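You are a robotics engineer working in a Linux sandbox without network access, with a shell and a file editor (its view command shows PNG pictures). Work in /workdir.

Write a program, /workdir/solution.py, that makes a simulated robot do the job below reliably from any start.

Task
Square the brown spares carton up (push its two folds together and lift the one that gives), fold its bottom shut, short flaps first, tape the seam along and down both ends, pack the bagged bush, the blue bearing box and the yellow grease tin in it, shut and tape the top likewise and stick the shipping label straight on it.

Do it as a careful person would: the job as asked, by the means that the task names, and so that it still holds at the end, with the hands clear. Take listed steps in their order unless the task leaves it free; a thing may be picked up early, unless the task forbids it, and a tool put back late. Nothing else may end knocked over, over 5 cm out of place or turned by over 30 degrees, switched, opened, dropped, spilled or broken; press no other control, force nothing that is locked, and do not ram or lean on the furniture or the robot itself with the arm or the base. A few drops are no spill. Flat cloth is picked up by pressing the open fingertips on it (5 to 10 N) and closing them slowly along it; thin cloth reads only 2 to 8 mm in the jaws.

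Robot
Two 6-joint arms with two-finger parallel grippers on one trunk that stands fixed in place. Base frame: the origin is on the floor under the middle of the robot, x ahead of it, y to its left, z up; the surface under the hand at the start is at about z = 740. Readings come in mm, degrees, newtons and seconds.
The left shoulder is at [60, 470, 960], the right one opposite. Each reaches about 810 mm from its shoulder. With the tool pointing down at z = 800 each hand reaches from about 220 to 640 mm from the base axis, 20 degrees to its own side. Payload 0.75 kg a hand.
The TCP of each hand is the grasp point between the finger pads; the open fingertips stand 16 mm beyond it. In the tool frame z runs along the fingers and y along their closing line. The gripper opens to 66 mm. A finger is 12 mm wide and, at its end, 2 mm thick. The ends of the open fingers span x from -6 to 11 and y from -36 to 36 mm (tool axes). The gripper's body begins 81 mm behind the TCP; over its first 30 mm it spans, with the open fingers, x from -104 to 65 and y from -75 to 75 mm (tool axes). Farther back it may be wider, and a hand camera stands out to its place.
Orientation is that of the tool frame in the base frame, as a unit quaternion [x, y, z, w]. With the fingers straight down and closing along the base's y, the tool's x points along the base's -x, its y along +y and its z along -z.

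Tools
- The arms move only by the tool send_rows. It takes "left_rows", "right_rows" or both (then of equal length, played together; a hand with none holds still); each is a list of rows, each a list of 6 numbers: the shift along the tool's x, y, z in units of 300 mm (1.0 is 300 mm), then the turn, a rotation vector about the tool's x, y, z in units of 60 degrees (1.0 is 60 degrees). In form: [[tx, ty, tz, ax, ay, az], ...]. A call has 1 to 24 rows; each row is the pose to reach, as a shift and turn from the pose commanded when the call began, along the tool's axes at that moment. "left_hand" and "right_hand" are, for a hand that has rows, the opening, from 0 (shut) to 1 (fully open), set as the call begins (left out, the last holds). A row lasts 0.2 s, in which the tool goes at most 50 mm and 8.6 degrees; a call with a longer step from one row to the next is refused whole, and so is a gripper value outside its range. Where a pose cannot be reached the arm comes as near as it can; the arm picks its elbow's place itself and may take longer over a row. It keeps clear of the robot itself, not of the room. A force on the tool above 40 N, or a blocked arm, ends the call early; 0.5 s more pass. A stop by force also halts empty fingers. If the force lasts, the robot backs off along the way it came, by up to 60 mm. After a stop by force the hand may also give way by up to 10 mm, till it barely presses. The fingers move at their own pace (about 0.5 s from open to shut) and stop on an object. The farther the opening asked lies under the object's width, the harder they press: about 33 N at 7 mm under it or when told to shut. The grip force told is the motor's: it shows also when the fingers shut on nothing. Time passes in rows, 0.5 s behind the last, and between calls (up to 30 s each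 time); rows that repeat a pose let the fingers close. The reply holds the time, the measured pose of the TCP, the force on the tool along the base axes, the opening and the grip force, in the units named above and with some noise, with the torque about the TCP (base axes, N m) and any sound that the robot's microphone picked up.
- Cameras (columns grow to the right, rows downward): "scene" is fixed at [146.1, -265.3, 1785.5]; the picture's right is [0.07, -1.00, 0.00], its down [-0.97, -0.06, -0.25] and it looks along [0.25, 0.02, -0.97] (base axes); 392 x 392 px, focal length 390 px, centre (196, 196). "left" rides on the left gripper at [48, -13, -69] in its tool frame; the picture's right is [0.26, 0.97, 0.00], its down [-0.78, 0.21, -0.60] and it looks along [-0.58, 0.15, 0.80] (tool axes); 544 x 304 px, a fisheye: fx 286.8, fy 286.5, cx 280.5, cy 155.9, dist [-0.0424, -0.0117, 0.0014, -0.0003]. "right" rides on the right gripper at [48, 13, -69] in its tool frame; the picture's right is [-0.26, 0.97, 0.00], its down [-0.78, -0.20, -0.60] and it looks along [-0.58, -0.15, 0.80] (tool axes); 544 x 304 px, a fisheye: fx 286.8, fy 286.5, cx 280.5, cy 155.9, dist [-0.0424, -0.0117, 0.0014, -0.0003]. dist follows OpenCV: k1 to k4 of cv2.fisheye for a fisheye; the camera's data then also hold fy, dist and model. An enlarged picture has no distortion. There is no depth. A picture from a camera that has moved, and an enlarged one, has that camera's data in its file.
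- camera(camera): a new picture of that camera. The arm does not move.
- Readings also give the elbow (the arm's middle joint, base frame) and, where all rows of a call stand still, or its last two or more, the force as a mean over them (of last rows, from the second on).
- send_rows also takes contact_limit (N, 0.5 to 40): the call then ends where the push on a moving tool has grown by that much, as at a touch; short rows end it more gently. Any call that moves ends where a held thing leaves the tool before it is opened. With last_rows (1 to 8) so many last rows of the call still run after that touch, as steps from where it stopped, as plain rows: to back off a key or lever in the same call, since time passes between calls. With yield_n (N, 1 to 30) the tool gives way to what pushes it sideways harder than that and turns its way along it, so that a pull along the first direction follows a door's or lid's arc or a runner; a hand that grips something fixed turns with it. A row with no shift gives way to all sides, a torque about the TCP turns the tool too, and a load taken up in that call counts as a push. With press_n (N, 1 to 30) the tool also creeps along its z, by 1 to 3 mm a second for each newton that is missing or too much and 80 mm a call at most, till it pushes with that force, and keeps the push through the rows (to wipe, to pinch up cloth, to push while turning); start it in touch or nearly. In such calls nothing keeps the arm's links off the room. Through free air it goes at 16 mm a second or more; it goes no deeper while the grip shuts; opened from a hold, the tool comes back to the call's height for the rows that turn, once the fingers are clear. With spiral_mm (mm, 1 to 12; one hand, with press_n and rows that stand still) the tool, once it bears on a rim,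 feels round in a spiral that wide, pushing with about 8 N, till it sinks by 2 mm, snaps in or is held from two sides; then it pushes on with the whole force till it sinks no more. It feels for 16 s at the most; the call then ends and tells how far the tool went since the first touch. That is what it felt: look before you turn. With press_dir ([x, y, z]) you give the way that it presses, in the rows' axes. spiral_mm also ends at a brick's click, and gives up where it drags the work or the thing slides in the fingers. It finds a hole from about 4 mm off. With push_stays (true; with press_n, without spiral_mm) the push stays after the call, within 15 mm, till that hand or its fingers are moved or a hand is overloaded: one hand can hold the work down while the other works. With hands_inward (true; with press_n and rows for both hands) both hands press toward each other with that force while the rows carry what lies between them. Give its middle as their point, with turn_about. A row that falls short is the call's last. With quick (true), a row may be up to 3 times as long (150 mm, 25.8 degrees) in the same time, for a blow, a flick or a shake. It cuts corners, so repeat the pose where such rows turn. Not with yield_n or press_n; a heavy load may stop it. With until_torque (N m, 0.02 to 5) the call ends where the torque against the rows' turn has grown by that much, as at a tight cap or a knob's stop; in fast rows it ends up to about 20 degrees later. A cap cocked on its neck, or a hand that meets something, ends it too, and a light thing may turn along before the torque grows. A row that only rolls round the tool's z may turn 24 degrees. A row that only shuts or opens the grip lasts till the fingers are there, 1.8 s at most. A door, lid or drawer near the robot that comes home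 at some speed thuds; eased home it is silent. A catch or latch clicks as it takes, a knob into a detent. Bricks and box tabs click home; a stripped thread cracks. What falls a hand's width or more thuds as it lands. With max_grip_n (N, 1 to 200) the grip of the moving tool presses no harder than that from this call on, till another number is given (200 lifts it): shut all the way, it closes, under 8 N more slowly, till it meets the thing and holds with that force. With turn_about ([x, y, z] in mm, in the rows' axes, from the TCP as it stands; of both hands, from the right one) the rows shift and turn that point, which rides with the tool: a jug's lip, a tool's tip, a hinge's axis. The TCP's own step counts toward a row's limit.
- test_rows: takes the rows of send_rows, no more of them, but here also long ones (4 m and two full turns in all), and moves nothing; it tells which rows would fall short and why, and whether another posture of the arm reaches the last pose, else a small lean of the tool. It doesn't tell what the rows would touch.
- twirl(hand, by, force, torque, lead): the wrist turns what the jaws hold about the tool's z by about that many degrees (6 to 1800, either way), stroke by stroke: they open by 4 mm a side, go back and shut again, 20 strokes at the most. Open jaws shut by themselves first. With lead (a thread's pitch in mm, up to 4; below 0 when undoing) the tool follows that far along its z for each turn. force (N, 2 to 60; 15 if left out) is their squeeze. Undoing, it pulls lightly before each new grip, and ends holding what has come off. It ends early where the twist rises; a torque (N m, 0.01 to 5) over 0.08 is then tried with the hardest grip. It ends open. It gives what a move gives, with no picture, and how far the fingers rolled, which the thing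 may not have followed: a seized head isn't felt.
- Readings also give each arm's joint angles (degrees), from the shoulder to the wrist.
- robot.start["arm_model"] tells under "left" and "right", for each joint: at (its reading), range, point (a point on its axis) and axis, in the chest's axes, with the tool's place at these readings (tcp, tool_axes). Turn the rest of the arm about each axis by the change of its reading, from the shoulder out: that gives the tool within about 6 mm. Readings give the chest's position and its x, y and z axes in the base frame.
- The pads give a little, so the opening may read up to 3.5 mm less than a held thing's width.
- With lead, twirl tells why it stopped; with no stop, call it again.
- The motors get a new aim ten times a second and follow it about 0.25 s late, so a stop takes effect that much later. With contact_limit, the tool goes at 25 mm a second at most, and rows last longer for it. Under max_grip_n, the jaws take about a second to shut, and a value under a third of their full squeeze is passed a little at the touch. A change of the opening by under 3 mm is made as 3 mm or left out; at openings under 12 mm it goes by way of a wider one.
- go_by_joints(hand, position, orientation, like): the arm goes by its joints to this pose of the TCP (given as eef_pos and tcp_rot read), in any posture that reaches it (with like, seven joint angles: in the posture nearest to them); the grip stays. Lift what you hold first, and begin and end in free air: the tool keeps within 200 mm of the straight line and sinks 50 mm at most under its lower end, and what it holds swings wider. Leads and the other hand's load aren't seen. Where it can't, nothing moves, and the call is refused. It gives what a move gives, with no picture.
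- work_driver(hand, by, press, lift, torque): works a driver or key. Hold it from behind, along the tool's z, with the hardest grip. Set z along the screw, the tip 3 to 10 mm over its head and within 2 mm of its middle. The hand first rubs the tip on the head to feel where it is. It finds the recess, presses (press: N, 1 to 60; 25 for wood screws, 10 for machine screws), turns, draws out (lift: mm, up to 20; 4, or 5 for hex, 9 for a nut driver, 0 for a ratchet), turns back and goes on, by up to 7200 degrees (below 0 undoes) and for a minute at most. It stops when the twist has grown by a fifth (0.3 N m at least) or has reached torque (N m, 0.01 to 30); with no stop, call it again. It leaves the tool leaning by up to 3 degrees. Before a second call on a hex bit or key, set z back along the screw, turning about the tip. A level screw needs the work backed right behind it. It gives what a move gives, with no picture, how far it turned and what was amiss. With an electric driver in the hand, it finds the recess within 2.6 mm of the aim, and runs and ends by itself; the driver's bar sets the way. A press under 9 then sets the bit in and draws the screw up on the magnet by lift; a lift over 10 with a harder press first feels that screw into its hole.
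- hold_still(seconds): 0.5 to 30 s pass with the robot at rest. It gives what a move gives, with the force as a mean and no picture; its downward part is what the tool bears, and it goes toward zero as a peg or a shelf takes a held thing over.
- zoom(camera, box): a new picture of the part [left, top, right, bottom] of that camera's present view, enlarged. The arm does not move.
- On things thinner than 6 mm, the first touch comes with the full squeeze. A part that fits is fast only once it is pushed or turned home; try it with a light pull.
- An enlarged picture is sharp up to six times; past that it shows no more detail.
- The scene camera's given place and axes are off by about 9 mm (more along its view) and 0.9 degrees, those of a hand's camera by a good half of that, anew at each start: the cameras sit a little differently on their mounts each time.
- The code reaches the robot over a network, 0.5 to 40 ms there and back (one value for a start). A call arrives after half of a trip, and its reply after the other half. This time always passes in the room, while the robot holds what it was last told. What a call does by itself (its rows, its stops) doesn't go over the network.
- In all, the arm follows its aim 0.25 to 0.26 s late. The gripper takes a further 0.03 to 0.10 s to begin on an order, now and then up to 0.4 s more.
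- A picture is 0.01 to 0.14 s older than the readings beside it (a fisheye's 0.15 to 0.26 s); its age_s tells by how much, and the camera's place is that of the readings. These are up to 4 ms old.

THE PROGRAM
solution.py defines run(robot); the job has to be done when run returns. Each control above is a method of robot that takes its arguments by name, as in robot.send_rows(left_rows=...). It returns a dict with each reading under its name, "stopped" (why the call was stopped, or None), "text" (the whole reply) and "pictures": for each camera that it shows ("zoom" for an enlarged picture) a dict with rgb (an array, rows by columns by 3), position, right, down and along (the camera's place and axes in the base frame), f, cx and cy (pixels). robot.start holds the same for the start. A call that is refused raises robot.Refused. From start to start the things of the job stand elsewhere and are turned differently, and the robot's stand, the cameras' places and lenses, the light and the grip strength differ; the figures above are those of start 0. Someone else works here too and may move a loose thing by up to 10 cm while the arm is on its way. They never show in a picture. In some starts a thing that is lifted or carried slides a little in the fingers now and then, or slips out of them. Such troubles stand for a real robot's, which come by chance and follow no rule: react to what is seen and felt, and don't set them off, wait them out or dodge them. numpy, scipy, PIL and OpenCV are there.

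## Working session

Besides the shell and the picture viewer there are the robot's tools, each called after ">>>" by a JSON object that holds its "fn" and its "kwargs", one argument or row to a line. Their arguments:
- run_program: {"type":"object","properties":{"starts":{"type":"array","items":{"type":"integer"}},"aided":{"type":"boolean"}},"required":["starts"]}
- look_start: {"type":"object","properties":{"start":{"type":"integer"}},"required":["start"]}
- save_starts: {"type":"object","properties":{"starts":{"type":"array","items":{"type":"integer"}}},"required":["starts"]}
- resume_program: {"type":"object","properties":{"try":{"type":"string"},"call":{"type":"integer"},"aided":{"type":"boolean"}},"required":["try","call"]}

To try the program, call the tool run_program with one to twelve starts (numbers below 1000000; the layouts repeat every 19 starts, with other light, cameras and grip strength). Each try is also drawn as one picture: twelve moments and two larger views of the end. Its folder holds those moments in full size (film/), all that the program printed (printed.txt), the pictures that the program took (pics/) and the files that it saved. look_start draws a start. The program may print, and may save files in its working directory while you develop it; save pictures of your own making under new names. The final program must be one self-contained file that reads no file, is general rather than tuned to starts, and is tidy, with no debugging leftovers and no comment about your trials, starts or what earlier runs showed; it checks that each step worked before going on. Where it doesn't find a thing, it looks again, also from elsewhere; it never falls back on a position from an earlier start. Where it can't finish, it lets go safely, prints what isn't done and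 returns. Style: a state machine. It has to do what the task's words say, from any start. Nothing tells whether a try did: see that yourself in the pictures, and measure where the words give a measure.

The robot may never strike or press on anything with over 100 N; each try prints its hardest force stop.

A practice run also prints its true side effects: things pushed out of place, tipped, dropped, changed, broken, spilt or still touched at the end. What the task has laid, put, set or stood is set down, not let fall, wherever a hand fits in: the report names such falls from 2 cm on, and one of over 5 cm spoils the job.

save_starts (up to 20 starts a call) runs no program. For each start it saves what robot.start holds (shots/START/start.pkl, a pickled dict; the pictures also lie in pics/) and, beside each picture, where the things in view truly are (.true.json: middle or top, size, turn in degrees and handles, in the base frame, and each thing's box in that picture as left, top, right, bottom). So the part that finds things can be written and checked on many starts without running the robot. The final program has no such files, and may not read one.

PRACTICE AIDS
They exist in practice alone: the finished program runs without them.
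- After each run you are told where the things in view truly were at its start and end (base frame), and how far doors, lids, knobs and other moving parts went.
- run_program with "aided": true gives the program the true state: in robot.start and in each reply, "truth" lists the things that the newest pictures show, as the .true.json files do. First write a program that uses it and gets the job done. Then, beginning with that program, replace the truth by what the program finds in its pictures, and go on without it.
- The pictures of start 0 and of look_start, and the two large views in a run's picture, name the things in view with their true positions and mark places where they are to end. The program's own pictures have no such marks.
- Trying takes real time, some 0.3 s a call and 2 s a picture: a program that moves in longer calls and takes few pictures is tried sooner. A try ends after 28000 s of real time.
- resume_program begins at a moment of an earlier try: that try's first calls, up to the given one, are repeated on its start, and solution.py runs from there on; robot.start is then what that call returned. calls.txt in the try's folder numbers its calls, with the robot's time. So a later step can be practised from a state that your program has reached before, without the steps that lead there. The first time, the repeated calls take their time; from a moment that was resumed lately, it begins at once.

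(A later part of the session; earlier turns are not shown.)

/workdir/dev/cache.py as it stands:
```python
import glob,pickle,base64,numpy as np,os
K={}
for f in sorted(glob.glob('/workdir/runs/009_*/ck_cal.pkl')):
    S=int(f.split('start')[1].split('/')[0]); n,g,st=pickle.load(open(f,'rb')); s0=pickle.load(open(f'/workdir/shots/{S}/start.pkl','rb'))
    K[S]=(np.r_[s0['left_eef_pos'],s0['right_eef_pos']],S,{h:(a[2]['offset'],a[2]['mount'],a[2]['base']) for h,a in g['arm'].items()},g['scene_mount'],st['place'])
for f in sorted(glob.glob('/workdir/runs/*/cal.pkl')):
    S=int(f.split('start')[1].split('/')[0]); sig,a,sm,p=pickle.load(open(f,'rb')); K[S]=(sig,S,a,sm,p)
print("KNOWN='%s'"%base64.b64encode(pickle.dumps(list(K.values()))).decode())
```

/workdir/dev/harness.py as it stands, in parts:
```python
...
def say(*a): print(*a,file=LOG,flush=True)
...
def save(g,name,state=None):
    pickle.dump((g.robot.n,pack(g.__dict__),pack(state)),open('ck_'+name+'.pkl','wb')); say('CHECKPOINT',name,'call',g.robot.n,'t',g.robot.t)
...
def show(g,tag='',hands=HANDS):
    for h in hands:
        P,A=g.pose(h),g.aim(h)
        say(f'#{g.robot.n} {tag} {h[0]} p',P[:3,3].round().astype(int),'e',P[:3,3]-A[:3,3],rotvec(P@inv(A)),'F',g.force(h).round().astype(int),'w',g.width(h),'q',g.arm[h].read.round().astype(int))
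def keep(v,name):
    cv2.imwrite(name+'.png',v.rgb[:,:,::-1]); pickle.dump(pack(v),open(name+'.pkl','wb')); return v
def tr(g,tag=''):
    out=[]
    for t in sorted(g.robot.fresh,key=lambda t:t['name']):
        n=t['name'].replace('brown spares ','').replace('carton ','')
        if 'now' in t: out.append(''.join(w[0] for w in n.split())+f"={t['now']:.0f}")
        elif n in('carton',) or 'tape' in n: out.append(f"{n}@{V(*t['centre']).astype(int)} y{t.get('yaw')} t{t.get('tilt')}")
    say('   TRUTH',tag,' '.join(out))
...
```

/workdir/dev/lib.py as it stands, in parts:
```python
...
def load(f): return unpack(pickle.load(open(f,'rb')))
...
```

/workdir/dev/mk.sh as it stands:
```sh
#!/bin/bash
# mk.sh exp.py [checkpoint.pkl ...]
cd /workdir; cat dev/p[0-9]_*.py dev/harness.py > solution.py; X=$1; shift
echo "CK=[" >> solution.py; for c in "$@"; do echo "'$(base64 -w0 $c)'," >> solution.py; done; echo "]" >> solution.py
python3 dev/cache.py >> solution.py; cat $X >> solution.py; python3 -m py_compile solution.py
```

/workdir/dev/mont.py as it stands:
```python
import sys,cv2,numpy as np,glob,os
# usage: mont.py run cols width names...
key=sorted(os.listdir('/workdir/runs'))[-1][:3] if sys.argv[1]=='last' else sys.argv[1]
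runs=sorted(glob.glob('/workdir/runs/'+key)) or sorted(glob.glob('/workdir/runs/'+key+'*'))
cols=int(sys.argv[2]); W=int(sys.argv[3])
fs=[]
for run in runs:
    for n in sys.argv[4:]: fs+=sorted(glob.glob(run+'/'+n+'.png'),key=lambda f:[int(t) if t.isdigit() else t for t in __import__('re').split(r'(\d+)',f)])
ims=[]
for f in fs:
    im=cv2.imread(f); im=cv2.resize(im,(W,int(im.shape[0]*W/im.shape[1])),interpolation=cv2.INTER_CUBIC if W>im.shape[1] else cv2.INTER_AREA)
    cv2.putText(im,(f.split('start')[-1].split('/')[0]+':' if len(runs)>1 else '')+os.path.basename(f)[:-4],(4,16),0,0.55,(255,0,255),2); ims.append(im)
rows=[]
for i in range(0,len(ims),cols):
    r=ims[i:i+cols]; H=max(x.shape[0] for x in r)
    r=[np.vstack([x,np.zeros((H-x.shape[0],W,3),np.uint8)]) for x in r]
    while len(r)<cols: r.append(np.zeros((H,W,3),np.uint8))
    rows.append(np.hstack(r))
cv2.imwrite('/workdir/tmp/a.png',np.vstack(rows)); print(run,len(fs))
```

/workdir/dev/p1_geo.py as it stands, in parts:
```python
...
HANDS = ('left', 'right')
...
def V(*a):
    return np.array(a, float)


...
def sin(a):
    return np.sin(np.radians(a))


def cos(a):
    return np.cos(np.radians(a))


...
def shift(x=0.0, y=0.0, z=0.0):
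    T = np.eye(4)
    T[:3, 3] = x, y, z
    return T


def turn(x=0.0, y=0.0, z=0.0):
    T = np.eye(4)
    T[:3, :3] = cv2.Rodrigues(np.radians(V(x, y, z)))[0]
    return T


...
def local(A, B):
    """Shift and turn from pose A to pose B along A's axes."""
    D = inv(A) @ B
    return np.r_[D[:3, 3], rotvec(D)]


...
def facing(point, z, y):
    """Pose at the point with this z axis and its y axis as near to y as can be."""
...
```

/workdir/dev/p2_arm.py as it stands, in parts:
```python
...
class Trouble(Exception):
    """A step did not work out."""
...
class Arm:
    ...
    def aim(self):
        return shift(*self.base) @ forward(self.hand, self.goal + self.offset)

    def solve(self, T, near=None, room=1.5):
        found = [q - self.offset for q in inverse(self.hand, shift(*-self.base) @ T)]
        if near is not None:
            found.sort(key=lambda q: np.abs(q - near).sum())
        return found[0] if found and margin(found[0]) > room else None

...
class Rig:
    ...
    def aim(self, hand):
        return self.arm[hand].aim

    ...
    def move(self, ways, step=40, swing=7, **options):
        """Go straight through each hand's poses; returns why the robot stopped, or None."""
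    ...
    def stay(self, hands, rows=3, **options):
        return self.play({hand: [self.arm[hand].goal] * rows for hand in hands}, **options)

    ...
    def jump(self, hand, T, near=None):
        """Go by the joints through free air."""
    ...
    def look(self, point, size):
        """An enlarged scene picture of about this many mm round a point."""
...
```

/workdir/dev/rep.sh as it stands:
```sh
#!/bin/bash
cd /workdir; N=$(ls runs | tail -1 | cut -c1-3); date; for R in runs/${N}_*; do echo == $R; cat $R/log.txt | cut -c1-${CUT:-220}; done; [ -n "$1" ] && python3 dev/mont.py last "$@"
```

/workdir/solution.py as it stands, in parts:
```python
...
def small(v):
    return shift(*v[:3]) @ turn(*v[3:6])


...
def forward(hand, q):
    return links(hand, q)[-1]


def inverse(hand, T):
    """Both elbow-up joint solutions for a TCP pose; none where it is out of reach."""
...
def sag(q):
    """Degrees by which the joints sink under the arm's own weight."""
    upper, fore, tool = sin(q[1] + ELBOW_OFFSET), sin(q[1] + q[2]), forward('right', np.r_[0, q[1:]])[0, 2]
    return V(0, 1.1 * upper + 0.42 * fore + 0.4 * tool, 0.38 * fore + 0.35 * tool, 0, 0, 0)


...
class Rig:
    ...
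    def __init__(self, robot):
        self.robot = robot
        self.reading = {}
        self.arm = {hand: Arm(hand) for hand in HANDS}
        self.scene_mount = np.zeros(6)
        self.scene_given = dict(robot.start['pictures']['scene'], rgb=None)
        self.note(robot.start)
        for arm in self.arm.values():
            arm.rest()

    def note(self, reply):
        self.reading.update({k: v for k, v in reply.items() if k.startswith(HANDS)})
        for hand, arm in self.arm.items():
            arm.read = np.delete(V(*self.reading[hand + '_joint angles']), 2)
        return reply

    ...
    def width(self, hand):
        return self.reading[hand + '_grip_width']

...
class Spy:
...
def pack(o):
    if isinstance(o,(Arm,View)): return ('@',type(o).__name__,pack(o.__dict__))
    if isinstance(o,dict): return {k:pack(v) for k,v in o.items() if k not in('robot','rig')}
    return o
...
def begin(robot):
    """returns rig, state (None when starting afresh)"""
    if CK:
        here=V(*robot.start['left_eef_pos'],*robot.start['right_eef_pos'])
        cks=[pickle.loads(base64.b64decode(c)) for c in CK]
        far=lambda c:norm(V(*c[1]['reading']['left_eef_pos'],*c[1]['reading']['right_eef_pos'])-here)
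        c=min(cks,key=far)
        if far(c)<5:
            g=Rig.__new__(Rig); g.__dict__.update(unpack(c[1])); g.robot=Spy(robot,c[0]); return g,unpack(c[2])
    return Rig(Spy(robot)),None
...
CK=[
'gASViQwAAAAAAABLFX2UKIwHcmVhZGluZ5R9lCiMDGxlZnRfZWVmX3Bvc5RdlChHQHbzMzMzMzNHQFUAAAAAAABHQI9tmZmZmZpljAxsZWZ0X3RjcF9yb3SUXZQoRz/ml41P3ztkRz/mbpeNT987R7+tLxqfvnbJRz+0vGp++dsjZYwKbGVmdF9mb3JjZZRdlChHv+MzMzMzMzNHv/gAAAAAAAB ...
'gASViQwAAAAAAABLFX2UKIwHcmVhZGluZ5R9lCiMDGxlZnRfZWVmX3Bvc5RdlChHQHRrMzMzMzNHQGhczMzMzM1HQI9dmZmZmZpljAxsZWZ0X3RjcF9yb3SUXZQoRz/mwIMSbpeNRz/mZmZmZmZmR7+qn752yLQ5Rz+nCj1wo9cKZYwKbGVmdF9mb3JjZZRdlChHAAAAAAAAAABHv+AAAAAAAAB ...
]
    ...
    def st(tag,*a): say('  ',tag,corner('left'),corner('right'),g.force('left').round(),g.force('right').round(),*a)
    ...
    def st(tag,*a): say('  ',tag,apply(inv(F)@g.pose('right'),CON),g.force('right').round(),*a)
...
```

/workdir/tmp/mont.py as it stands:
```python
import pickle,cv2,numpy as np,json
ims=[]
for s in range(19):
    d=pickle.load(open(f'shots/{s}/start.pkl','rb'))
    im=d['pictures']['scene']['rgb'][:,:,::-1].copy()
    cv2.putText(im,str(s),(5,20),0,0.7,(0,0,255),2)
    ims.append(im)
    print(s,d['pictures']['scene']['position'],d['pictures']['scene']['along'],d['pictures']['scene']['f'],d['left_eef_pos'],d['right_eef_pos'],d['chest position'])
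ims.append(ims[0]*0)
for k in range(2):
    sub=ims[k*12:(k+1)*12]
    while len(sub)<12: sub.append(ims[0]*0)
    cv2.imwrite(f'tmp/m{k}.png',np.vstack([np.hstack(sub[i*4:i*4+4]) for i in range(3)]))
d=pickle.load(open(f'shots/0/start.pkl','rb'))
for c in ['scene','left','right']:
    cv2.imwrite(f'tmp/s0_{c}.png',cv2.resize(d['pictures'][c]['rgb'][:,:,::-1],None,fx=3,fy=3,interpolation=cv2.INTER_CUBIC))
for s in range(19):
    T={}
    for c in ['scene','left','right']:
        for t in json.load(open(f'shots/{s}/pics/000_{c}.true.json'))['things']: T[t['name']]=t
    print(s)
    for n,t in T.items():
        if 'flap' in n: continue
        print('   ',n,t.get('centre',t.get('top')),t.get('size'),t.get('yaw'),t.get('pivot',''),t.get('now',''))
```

```bash
cd /workdir && cat > dev/e7.py <<'E'
SIDE={'left':1,'right':-1}
def pic(g,name,p=(360,-170,860),size=620):
    keep(g.look(V(*p),size),name); tr(g,name)
def wallpose(h,W,p,roll,alpha):
    """both tips on an end wall at p (x,z in W); roll: turn of the lean's side from up toward +x"""
    s=SIDE[h]; n=V(sin(roll),0,cos(roll)); u=-s*Y*cos(alpha)-n*sin(alpha)
    T=facing(V(p[0],s*(123.7+5*abs(sin(alpha))),p[1]),u,s*V(cos(roll),0,-sin(roll)))
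    return W@T@shift(-3,0,-16)
def stand(g,c,yaw,c2):
    W=lambda c,yaw,th: shift(*c)@turn(z=yaw)@turn(y=th)
    W0=W(c,yaw,0); hold={h:wallpose(h,np.eye(4),(0,10),-45,35) for h in HANDS}
    out=lambda h,d: shift(y=SIDE[h]*d)@hold[h]
    g.move({'right':shift(0,-20,60)@g.aim('right')},push={'right':V(0,0,0)})
    for h in HANDS: g.jump(h,shift(z=110)@W0@out(h,45))
    g.move({h:W0@out(h,30) for h in HANDS},grip={h:60 for h in HANDS}); show(g,'near')
    g.move({h:W0@out(h,-2) for h in HANDS},step=8); show(g,'touch')
    push=lambda Wt:{h:-SIDE[h]*9*Wt[:3,1] for h in HANDS}
    g.move({h:[W0@hold[h]]*4 for h in HANDS},push=push(W0)); show(g,'squeeze'); pic(g,'s0')
    up=V(0,0,95); mid=(V(*c)+V(*c2))/2; mid[2]=c[2]+up[2]
    way=[W(V(*c)+up*0.6,yaw,0)]+[W(V(*c)*(1-t)+V(*c2)*t+Z*(57*(1-t)+20*t+25*sin(180*t)),yaw*(1-t),90*t) for t in np.linspace(0,1,7)[1:]]
    g.move({h:[w@hold[h] for w in way[:4]] for h in HANDS},step=18,swing=5); show(g,'half'); pic(g,'s1')
    g.move({h:[w@hold[h] for w in way[4:]] for h in HANDS},step=18,swing=5); show(g,'turned'); pic(g,'s2')
    W1=W(c2,0,90)
    g.move({h:shift(z=-2)@W1@hold[h] for h in HANDS},step=6); show(g,'down')
    g.stay(HANDS,3,push={h:V(0,0,0) for h in HANDS})
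    g.move({h:W1@out(h,30) for h in HANDS},step=10); pic(g,'s3')
    g.move({h:shift(z=200)@W1@out(h,40) for h in HANDS})
def shortpose(h,S,top,b,r,lean):
    """tip on the short flap at fold b, radius r; S: frame on the table under the middle"""
    s=SIDE[h]; n=V(0,s*cos(b),sin(b)); p=V(0,s*(121.85-r*sin(b)),top+r*cos(b))+1.85*n
    u=V(0,-s*sin(lean),-cos(lean))
    return S@facing(p,u,s*X)@shift(2 if b<90 else -3,0,-16)
def shorts(g,S,top):
    for h in HANDS: g.jump(h,shift(z=70)@shortpose(h,S,top,-15,72,15))
    g.move({h:shortpose(h,S,top,-15,72,15) for h in HANDS},grip={h:30 for h in HANDS})
    def go(b0,b1): g.move({h:[shortpose(h,S,top,b,np.interp(b,[0,90,135],[70,62,60]),15) for b in np.linspace(b0,b1,int(abs(b1-b0)/12)+2)[1:]] for h in HANDS},step=12); show(g,b1)
    go(-15,45); pic(g,'f0'); go(45,90); pic(g,'f1'); go(90,30); pic(g,'f2')
    go(30,130); pic(g,'f3'); go(130,30); pic(g,'f4')
    go(30,130); save(g,'deep',dict(S=S,top=top))
    go(130,138); pic(g,'f5'); go(138,146); pic(g,'f6'); go(146,40); pic(g,'f7')
def main(g,st):
    stand(g,(370,-243,828.7),1,(345,-130,876.8))
    S=shift(345,-130,740); save(g,'stood',dict(S=S))
    shorts(g,S,183.6)
E
dev/mk.sh dev/e7.py runs/019_start13/ck_sq.pkl
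```

```text
(no output)
```

>>> {"fn": "resume_program", "kwargs": {
  "try": "019_start13",
  "call": 34,
  "aided": true
}}

```text
start 13: the program ran to its end; ended at 49 s after 2 calls; force stops 0; side effects: none; picture: runs/021_start13/film.png
truly, at the start (base frame, mm): brown spares carton middle [370.0, -145.0, 742.0], turned -90.0 degrees; bagged bush middle [369.0, 117.0, 760.0], turned 138.0 degrees; brown spares carton inside top [325.0, -145.0, 828.0], turned -90.0 degrees; blue bearing box middle [284.0, 238.0, 751.0], turned -159.0 degrees; yellow grease tin middle [261.0, 49.0, 755.0], turned -103.0 degrees; shipping label middle [500.0, 80.0, 815.0], turned -90.0 degrees; label feeder middle [526.0, 80.0, 777.0], turned -90.0 degrees; brown spares carton left bottom flap middle [280.0, -110.0, 749.0], turned to 0.0 degrees (shut 90.0, open 0.0); brown spares carton left wall middle [370.0, -110.0, 749.0], turned to 2.0 degrees (shut 90.0, open 0.0); brown spares carton front bottom flap middle [276.0, -145.0, 742.0], turned to 0.0 degrees (shut 90.0, open 0.0); brown spares carton left top flap middle [460.0, -110.0, 749.0], turned to 0.0 degrees (shut 90.0, open 0.0); brown spares carton back bottom flap middle [276.0, -315.0, 752.0], turned to 0.0 degrees (shut 90.0, open 0.0); brown spares carton back wall middle [370.0, -315.0, 752.0], turned to 178.0 degrees (shut 90.0, open 0.0); brown spares carton front top flap middle [464.0, -145.0, 742.0], turned to 0.0 degrees (shut 90.0, open 0.0); brown spares carton back top flap middle [464.0, -315.0, 752.0], turned to 0.0 degrees (shut 90.0, open 0.0)
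truly, at the end (base frame, mm): brown spares carton middle [370.0, -243.0, 742.0], turned -89.0 degrees; bagged bush middle [369.0, 117.0, 760.0], turned 138.0 degrees; blue bearing box middle [284.0, 238.0, 751.0], turned -159.0 degrees; yellow grease tin middle [261.0, 49.0, 755.0], turned -103.0 degrees; shipping label middle [500.0, 80.0, 815.0], turned -90.0 degrees; brown spares carton left wall middle [369.0, -128.0, 829.0], turned to 85.4 degrees (shut 90.0, open 0.0); brown spares carton left bottom flap middle [279.0, -129.0, 829.0], turned to 0.0 degrees (shut 90.0, open 0.0); brown spares carton right wall middle [371.0, -372.0, 828.0], turned to 85.4 degrees (shut 90.0, open 0.0); brown spares carton left top flap middle [459.0, -128.0, 829.0], turned to 0.0 degrees (shut 90.0, open 0.0); red tape gun middle [399.0, -566.0, 769.0], turned 10.0 degrees; brown spares carton right bottom flap middle [281.0, -373.0, 828.0], turned to 0.2 degrees (shut 90.0, open 0.0); brown spares carton right top flap middle [461.0, -371.0, 828.0], turned to -0.0 degrees (shut 90.0, open 0.0); brown spares carton back wall middle [370.0, -257.0, 915.0], turned to 94.6 degrees (shut 90.0, open 0.0); brown spares carton back bottom flap middle [276.0, -258.0, 915.0], turned to 0.0 degrees (shut 90.0, open 0.0); brown spares carton back top flap middle [464.0, -256.0, 915.0], turned to 0.0 degrees (shut 90.0, open 0.0); label feeder middle [526.0, 80.0, 777.0], turned -90.0 degrees
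truly, parts that move: brown spares carton left bottom flap turns from 90 (shut) to 0 (open) degrees: 0 at the start, 0 to 0 on the way, 0 at the end; brown spares carton left wall turns from 90 (shut) to 0 (open) degrees: 2 at the start, 2 to 135.1 on the way, 85.4 at the end; brown spares carton front bottom flap turns from 90 (shut) to 0 (open) degrees: 0 at the start, 0 to 0.5 on the way, 0.5 at the end; brown spares carton left top flap turns from 90 (shut) to 0 (open) degrees: 0 at the start, 0 to 0 on the way, 0 at the end; brown spares carton back bottom flap turns from 90 (shut) to 0 (open) degrees: 0 at the start, 0 to 0 on the way, 0 at the end; brown spares carton back wall turns from 90 (shut) to 0 (open) degrees: 178 at the start, 45 to 178 on the way, 94.6 at the end; brown spares carton front top flap turns from 90 (shut) to 0 (open) degrees: 0 at the start, 0 to 0.4 on the way, 0.4 at the end; brown spares carton back top flap turns from 90 (shut) to 0 (open) degrees: 0 at the start, 0 to 0 on the way, 0 at the end
EXC
```

```bash
cd /workdir && dev/rep.sh 4 400 's?' 'f?'
```

```text
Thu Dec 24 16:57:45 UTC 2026
== runs/021_start13
Traceback (most recent call last):
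  File "solution.py", line 672, in run
    try: main(*begin(robot))
         ~~~~^^^^^^^^^^^^^^^
  File "solution.py", line 727, in main
    stand(g,(370,-243,828.7),1,(345,-130,876.8))
    ~~~~~^^^^^^^^^^^^^^^^^^^^^^^^^^^^^^^^^^^^^^^
  File "solution.py", line 699, in stand
    for h in HANDS: g.jump(h,shift(z=110)@W0@out(h,45))
                    ~~~~~~^^^^^^^^^^^^^^^^^^^^^^^^^^^^^
  File "solution.py", line 278, in jump
    raise Trouble(f'the {hand} hand cannot reach {T[:3, 3].round()}')
<run_path>.Trouble: the right hand cannot reach [ 365. -426.  957.]
Traceback (most recent call last):
  File "/workdir/dev/mont.py", line 19, in <module>
    cv2.imwrite('/workdir/tmp/a.png',np.vstack(rows)); print(run,len(fs))
                                     ~~~~~~~~~^^^^^^
ValueError: need at least one array to concatenate
```

```bash
cd /workdir && cat > dev/dry.py <<'E'
# dry.py [start] : run solution.py against a kinematic mock
import sys,pickle,base64,os,numpy as np
os.chdir('/workdir/tmp'); ns={'__name__':'x'}; exec(compile(open('/workdir/solution.py').read(),'solution.py','exec'),ns); globals().update({k:v for k,v in ns.items() if k!='__name__'})
S=int(sys.argv[1]); st=pickle.load(open(f'/workdir/shots/{S}/start.pkl','rb'))
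import json
TR={}
for c in ('left','right','scene'): TR.update({t['name']:t for t in json.load(open(f'/workdir/shots/{S}/pics/000_{c}.true.json'))['things']})
class Mock:
    class Refused(Exception): pass
    def __init__(s):
        s.start=dict(st,truth=list(TR.values())); s.t=0
        if CK:
            c=pickle.loads(base64.b64decode(CK[int(sys.argv[2]) if len(sys.argv)>2 else 0])); s.start.update(c[1]['reading']); s.q={h:c[1]['arm'][h][2]['sent'].copy() for h in HANDS}
        else: s.q={h:np.delete(V(*st[h+'_joint angles']),2) for h in HANDS}
        s.worst={h:(999,None) for h in HANDS}; s.n=0
    def rep(s,**k):
        r={'t':s.t,'stopped':None,'text':'','pictures':dict(st['pictures'],zoom=st['pictures']['scene'])}; s.n+=1
        for h in HANDS:
            r[h+'_joint angles']=np.insert(s.q[h]+sag(s.q[h]),2,0).tolist(); r[h+'_force']=[0,0,0]; r[h+'_torque']=[0,0,0]; r[h+'_grip_width']=20; r[h+'_eef_pos']=forward(h,s.q[h])[:3,3]
        return r
    def send_rows(s,**k):
        for h in HANDS:
            if h+'_rows' in k:
                T0=forward(h,s.q[h]); n=len(k[h+'_rows'])
                for r in k[h+'_rows']:
                    q=min(inverse(h,T0@small(V(*r)*np.repeat([300,60],3))),key=lambda q:np.abs(q-s.q[h]).sum())
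                    if np.abs(q-s.q[h]).max()>22: print('  BIG STEP',s.n,h,s.q[h].round(),q.round())
                    s.q[h]=q
        s.t+=0.2*n+0.5; return s.rep()
    def go_by_joints(s,hand,like,**k): s.q[hand]=np.delete(V(*like),2); s.t+=2.5; return s.rep()
    def __getattr__(s,k): return lambda **kw:s.rep()
m=Mock(); ns['run'](m); ns['LOG'].close(); L=open('log.txt').read().splitlines()
print('\n'.join(l[:170] for l in L if 'TRUTH' not in l and (len(sys.argv)>3 or not l.startswith(('#','  '))or 'File' in l))); print('t',round(m.t),'calls',m.n)
E
cat > /tmp/t.py <<'E'
exec(open('/workdir/dev/lib.py').read()); exec(open('/workdir/dev/e7.py').read())
for h in HANDS:
  for flip in (0,180):
    for c,th in (((370,-243,828),0),((360,-190,900),45),((345,-130,877),90)):
        T=shift(*c)@turn(y=th)@wallpose(h,np.eye(4),(0,10),-45,35)@turn(z=flip); print(h,flip,th,*[q.round() for q in inverse(h,T)])
E
python3 /tmp/t.py
```

```text
left 0 0 [ 62.  44.  90. 175.  20. 133.] [ 62.  44.  90.  -5. -20. -47.]
left 0 45 [ 49.  32.  87.  70.  34. -93.] [  49.   32.   87. -110.  -34.   87.]
left 0 90 [ 38.  42.  84.  76.  67. -70.] [  38.   42.   84. -104.  -67.  110.]
left 180 0 [ 62.  44.  90. 175.  20. -47.] [ 62.  44.  90.  -5. -20. 133.]
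left 180 45 [49. 32. 87. 70. 34. 87.] [  49.   32.   87. -110.  -34.  -93.]
left 180 90 [ 38.  42.  84.  76.  67. 110.] [  38.   42.   84. -104.  -67.  -70.]
right 0 0 [-19.  21. 146.  92.  65. 144.] [-19.  21. 146. -88. -65. -36.]
right 0 45 [  -4.    8.  128.   62.   68. -132.] [  -4.    8.  128. -118.  -68.   48.]
right 0 90 [  6.  28. 112.  59.  84. -92.] [   6.   28.  112. -121.  -84.   88.]
right 180 0 [-19.  21. 146.  92.  65. -36.] [-19.  21. 146. -88. -65. 144.]
right 180 45 [ -4.   8. 128.  62.  68.  48.] [  -4.    8.  128. -118.  -68. -132.]
right 180 90 [  6.  28. 112.  59.  84.  88.] [   6.   28.  112. -121.  -84.  -92.]
```

```bash
cd /workdir && cat >> dev/harness.py <<'E'
def dense(way,step=30,swing=8):
    out=[way[0]]
    for A,B in zip(way,way[1:]):
        d=local(A,B); n=int(max(norm(d[:3])/step,norm(d[3:])/swing))+1; out+=[A@small(d*j/n) for j in range(1,n+1)]
    return out
def track(g,h,way):
    """cost and first joints of the best branch"""
    a=g.arm[h]; way=dense(way); best=(1e9,None)
    for q0 in inverse(h,shift(*-a.base)@way[0]):
        qs=[q0-a.offset]
        for T in way:
            q=a.solve(T,qs[-1],4)
            if q is None: break
            qs.append(q)
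        else:
            qs=np.array(qs); d=np.abs(np.diff(qs,axis=0)).max()
            c=d*2+max(0,25-np.abs(qs[:,4]).min())*2+max(0,20-min(map(margin,qs)))+0.05*np.abs(qs[:,3:]).mean(0).sum()
            if c<best[0]: best=(c,qs[0])
    return best
def choose(g,h,make,options):
    r=sorted(((*track(g,h,make(*o)),o) for o in options),key=lambda x:x[0]); c,q,o=r[0]
    if q is None: raise Trouble('no way for '+h)
    say('CHOSE',h,o,round(c),q.round()); return o,q
E
python3 - <<'E'
s=open('/workdir/dev/e7.py').read()
s=s.replace("def wallpose(h,W,p,roll,alpha):","def wallpose(h,W,p,roll,alpha,flip=0):").replace("return W@T@shift(-3,0,-16)","return W@T@turn(z=flip)@shift(-3,0,-16)")
s=s.replace("""hold={h:wallpose(h,np.eye(4),(0,10),-45,35) for h in HANDS}
""","""hold={}; near={}
    way=[W(V(*c)+V(0,0,57),yaw,0)]+[W(V(*c)*(1-t)+V(*c2)*t+Z*(57*(1-t)+20*t+25*sin(180*t)),yaw*(1-t),90*t) for t in np.linspace(0,1,7)[1:]]
    for h in HANDS:
        def make(r,a,f):
            H=wallpose(h,np.eye(4),(0,10),r,a,f); o=shift(y=SIDE[h]*30)@H
            return [shift(z=70)@W0@o,W0@o,W0@H]+[w@H for w in way]+[W(c2,0,90)@H]
        o,near[h]=choose(g,h,make,[(r,a,f) for r in (-45,-30,-60) for a in (25,35,45) for f in (0,180)]); hold[h]=wallpose(h,np.eye(4),(0,10),*o)
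""").replace("g.jump(h,shift(z=110)@W0@out(h,45))","g.jump(h,shift(z=70)@W0@out(h,30),near[h])")
i=s.index("    up=V(0,0,95)"); j=s.index("    g.move({h:[w@hold[h] for w in way[:4]]")
s=s[:i]+s[j:]
s=s.replace("g.move({h:shift(z=200)@W1@out(h,40) for h in HANDS})","g.move({h:shift(z=90)@W1@out(h,50) for h in HANDS})")
s=s.replace("def shortpose(h,S,top,b,r,lean):","FL={}\ndef shortpose(h,S,top,b,r,lean):").replace("return S@facing(p,u,s*X)@shift(2 if b<90 else -3,0,-16)","return S@facing(p+V(0,s*5*max(cos(b),0),0),u,s*X)@turn(z=FL[h])@shift(-3,0,-16)")
s=s.replace("    for h in HANDS: g.jump(h,shift(z=70)@shortpose(h,S,top,-15,72,15))","""    for h in HANDS:
        def make(f):
            FL[h]=f; return [shift(z=50)@shortpose(h,S,top,-15,72,15)]+[shortpose(h,S,top,b,65,15) for b in (-15,45,90,140)]
        o,q=choose(g,h,make,[(0,),(180,)]); g.jump(h,make(*o)[0],q)""").replace("(345,-130,876.8)","(335,-100,876.8)").replace("shift(345,-130,740)","shift(335,-100,740)")
open('/workdir/dev/e7.py','w').write(s)
E
dev/mk.sh dev/e7.py runs/019_start13/ck_sq.pkl; python3 dev/dry.py 13
```

```text
CHOSE left (-60, 25, 0) 42 [ 59.  35. 102. -15. -37. -53.]
CHOSE right (-30, 25, 180) 31 [-25.  15. 132.  67.  78.   1.]
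CHECKPOINT stood call 50 t 21.000000000000007
CHOSE left (0,) 21 [ 54.  21.  63.   8.  82. -36.]
CHOSE right (0,) 17 [ 32.  -7.  99.  12.  79. -59.]
CHECKPOINT deep call 64 t 44.300000000000004
t 50 calls 36
```

```bash
cd /workdir; ls; ls dev runs; wc -l dev/*.py; cat dev/e7.py
```

```text
__pycache__
dev
pics
runs
shots
solution.py
start0
tmp
dev:
base.py
cache.py
dry.py
e1.py
e2.py
e3.py
e4.py
e5.py
e6.py
e7.py
harness.py
lay.py
lib.py
mk.sh
mont.py
old
p1_geo.py
p2_arm.py
p3_see.py
p4_cal.py
rep.sh
t1.py
t2.py
t3.py
t4.py
t5.py
t6.py
vis.py

runs:
002_start0
003_start7
004_start7
005_start10
005_start13
005_start7
006_start13
007_start13
008_start13
008_start7
009_start10
009_start13
009_start15
009_start7
010_start15
011_start13
011_start15
011_start7
012_start13
012_start15
012_start7
013_start13
013_start7
014_start13
014_start7
015_start13
015_start7
016_start15
017_start13
017_start15
018_start13
019_start13
020_start15
021_start13
  207 dev/base.py
    8 dev/cache.py
   33 dev/dry.py
    5 dev/e1.py
   29 dev/e2.py
   41 dev/e3.py
   74 dev/e4.py
   46 dev/e5.py
   55 dev/e6.py
   52 dev/e7.py
   97 dev/harness.py
   22 dev/lay.py
   26 dev/lib.py
   19 dev/mont.py
   82 dev/p1_geo.py
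  234 dev/p2_arm.py
  146 dev/p3_see.py
  145 dev/p4_cal.py
    8 dev/t1.py
   16 dev/t2.py
   15 dev/t3.py
   19 dev/t4.py
   14 dev/t5.py
   38 dev/t6.py
   54 dev/vis.py
 1485 total
SIDE={'left':1,'right':-1}
def pic(g,name,p=(360,-170,860),size=620):
    keep(g.look(V(*p),size),name); tr(g,name)
def wallpose(h,W,p,roll,alpha,flip=0):
    """both tips on an end wall at p (x,z in W); roll: turn of the lean's side from up toward +x"""
    s=SIDE[h]; n=V(sin(roll),0,cos(roll)); u=-s*Y*cos(alpha)-n*sin(alpha)
    T=facing(V(p[0],s*(123.7+5*abs(sin(alpha))),p[1]),u,s*V(cos(roll),0,-sin(roll)))
    return W@T@turn(z=flip)@shift(-3,0,-16)
def stand(g,c,yaw,c2):
    W=lambda c,yaw,th: shift(*c)@turn(z=yaw)@turn(y=th)
    W0=W(c,yaw,0); hold={}; near={}
    way=[W(V(*c)+V(0,0,57),yaw,0)]+[W(V(*c)*(1-t)+V(*c2)*t+Z*(57*(1-t)+20*t+25*sin(180*t)),yaw*(1-t),90*t) for t in np.linspace(0,1,7)[1:]]
    for h in HANDS:
        def make(r,a,f):
            H=wallpose(h,np.eye(4),(0,10),r,a,f); o=shift(y=SIDE[h]*30)@H
            return [shift(z=70)@W0@o,W0@o,W0@H]+[w@H for w in way]+[W(c2,0,90)@H]
        o,near[h]=choose(g,h,make,[(r,a,f) for r in (-45,-30,-60) for a in (25,35,45) for f in (0,180)]); hold[h]=wallpose(h,np.eye(4),(0,10),*o)
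    out=lambda h,d: shift(y=SIDE[h]*d)@hold[h]
    g.move({'right':shift(0,-20,60)@g.aim('right')},push={'right':V(0,0,0)})
    for h in HANDS: g.jump(h,shift(z=70)@W0@out(h,30),near[h])
    g.move({h:W0@out(h,30) for h in HANDS},grip={h:60 for h in HANDS}); show(g,'near')
    g.move({h:W0@out(h,-2) for h in HANDS},step=8); show(g,'touch')
    push=lambda Wt:{h:-SIDE[h]*9*Wt[:3,1] for h in HANDS}
    g.move({h:[W0@hold[h]]*4 for h in HANDS},push=push(W0)); show(g,'squeeze'); pic(g,'s0')
    g.move({h:[w@hold[h] for w in way[:4]] for h in HANDS},step=18,swing=5); show(g,'half'); pic(g,'s1')
    g.move({h:[w@hold[h] for w in way[4:]] for h in HANDS},step=18,swing=5); show(g,'turned'); pic(g,'s2')
    W1=W(c2,0,90)
    g.move({h:shift(z=-2)@W1@hold[h] for h in HANDS},step=6); show(g,'down')
    g.stay(HANDS,3,push={h:V(0,0,0) for h in HANDS})
    g.move({h:W1@out(h,30) for h in HANDS},step=10); pic(g,'s3')
    g.move({h:shift(z=90)@W1@out(h,50) for h in HANDS})
FL={}
def shortpose(h,S,top,b,r,lean):
    """tip on the short flap at fold b, radius r; S: frame on the table under the middle"""
    s=SIDE[h]; n=V(0,s*cos(b),sin(b)); p=V(0,s*(121.85-r*sin(b)),top+r*cos(b))+1.85*n
    u=V(0,-s*sin(lean),-cos(lean))
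    return S@facing(p+V(0,s*5*max(cos(b),0),0),u,s*X)@turn(z=FL[h])@shift(-3,0,-16)
def shorts(g,S,top):
    for h in HANDS:
        def make(f):
            FL[h]=f; return [shift(z=50)@shortpose(h,S,top,-15,72,15)]+[shortpose(h,S,top,b,65,15) for b in (-15,45,90,140)]
        o,q=choose(g,h,make,[(0,),(180,)]); g.jump(h,make(*o)[0],q)
    g.move({h:shortpose(h,S,top,-15,72,15) for h in HANDS},grip={h:30 for h in HANDS})
    def go(b0,b1): g.move({h:[shortpose(h,S,top,b,np.interp(b,[0,90,135],[70,62,60]),15) for b in np.linspace(b0,b1,int(abs(b1-b0)/12)+2)[1:]] for h in HANDS},step=12); show(g,b1)
    go(-15,45); pic(g,'f0'); go(45,90); pic(g,'f1'); go(90,30); pic(g,'f2')
    go(30,130); pic(g,'f3'); go(130,30); pic(g,'f4')
    go(30,130); save(g,'deep',dict(S=S,top=top))
    go(130,138); pic(g,'f5'); go(138,146); pic(g,'f6'); go(146,40); pic(g,'f7')
def main(g,st):
    stand(g,(370,-243,828.7),1,(335,-100,876.8))
    S=shift(335,-100,740); save(g,'stood',dict(S=S))
    shorts(g,S,183.6)
```

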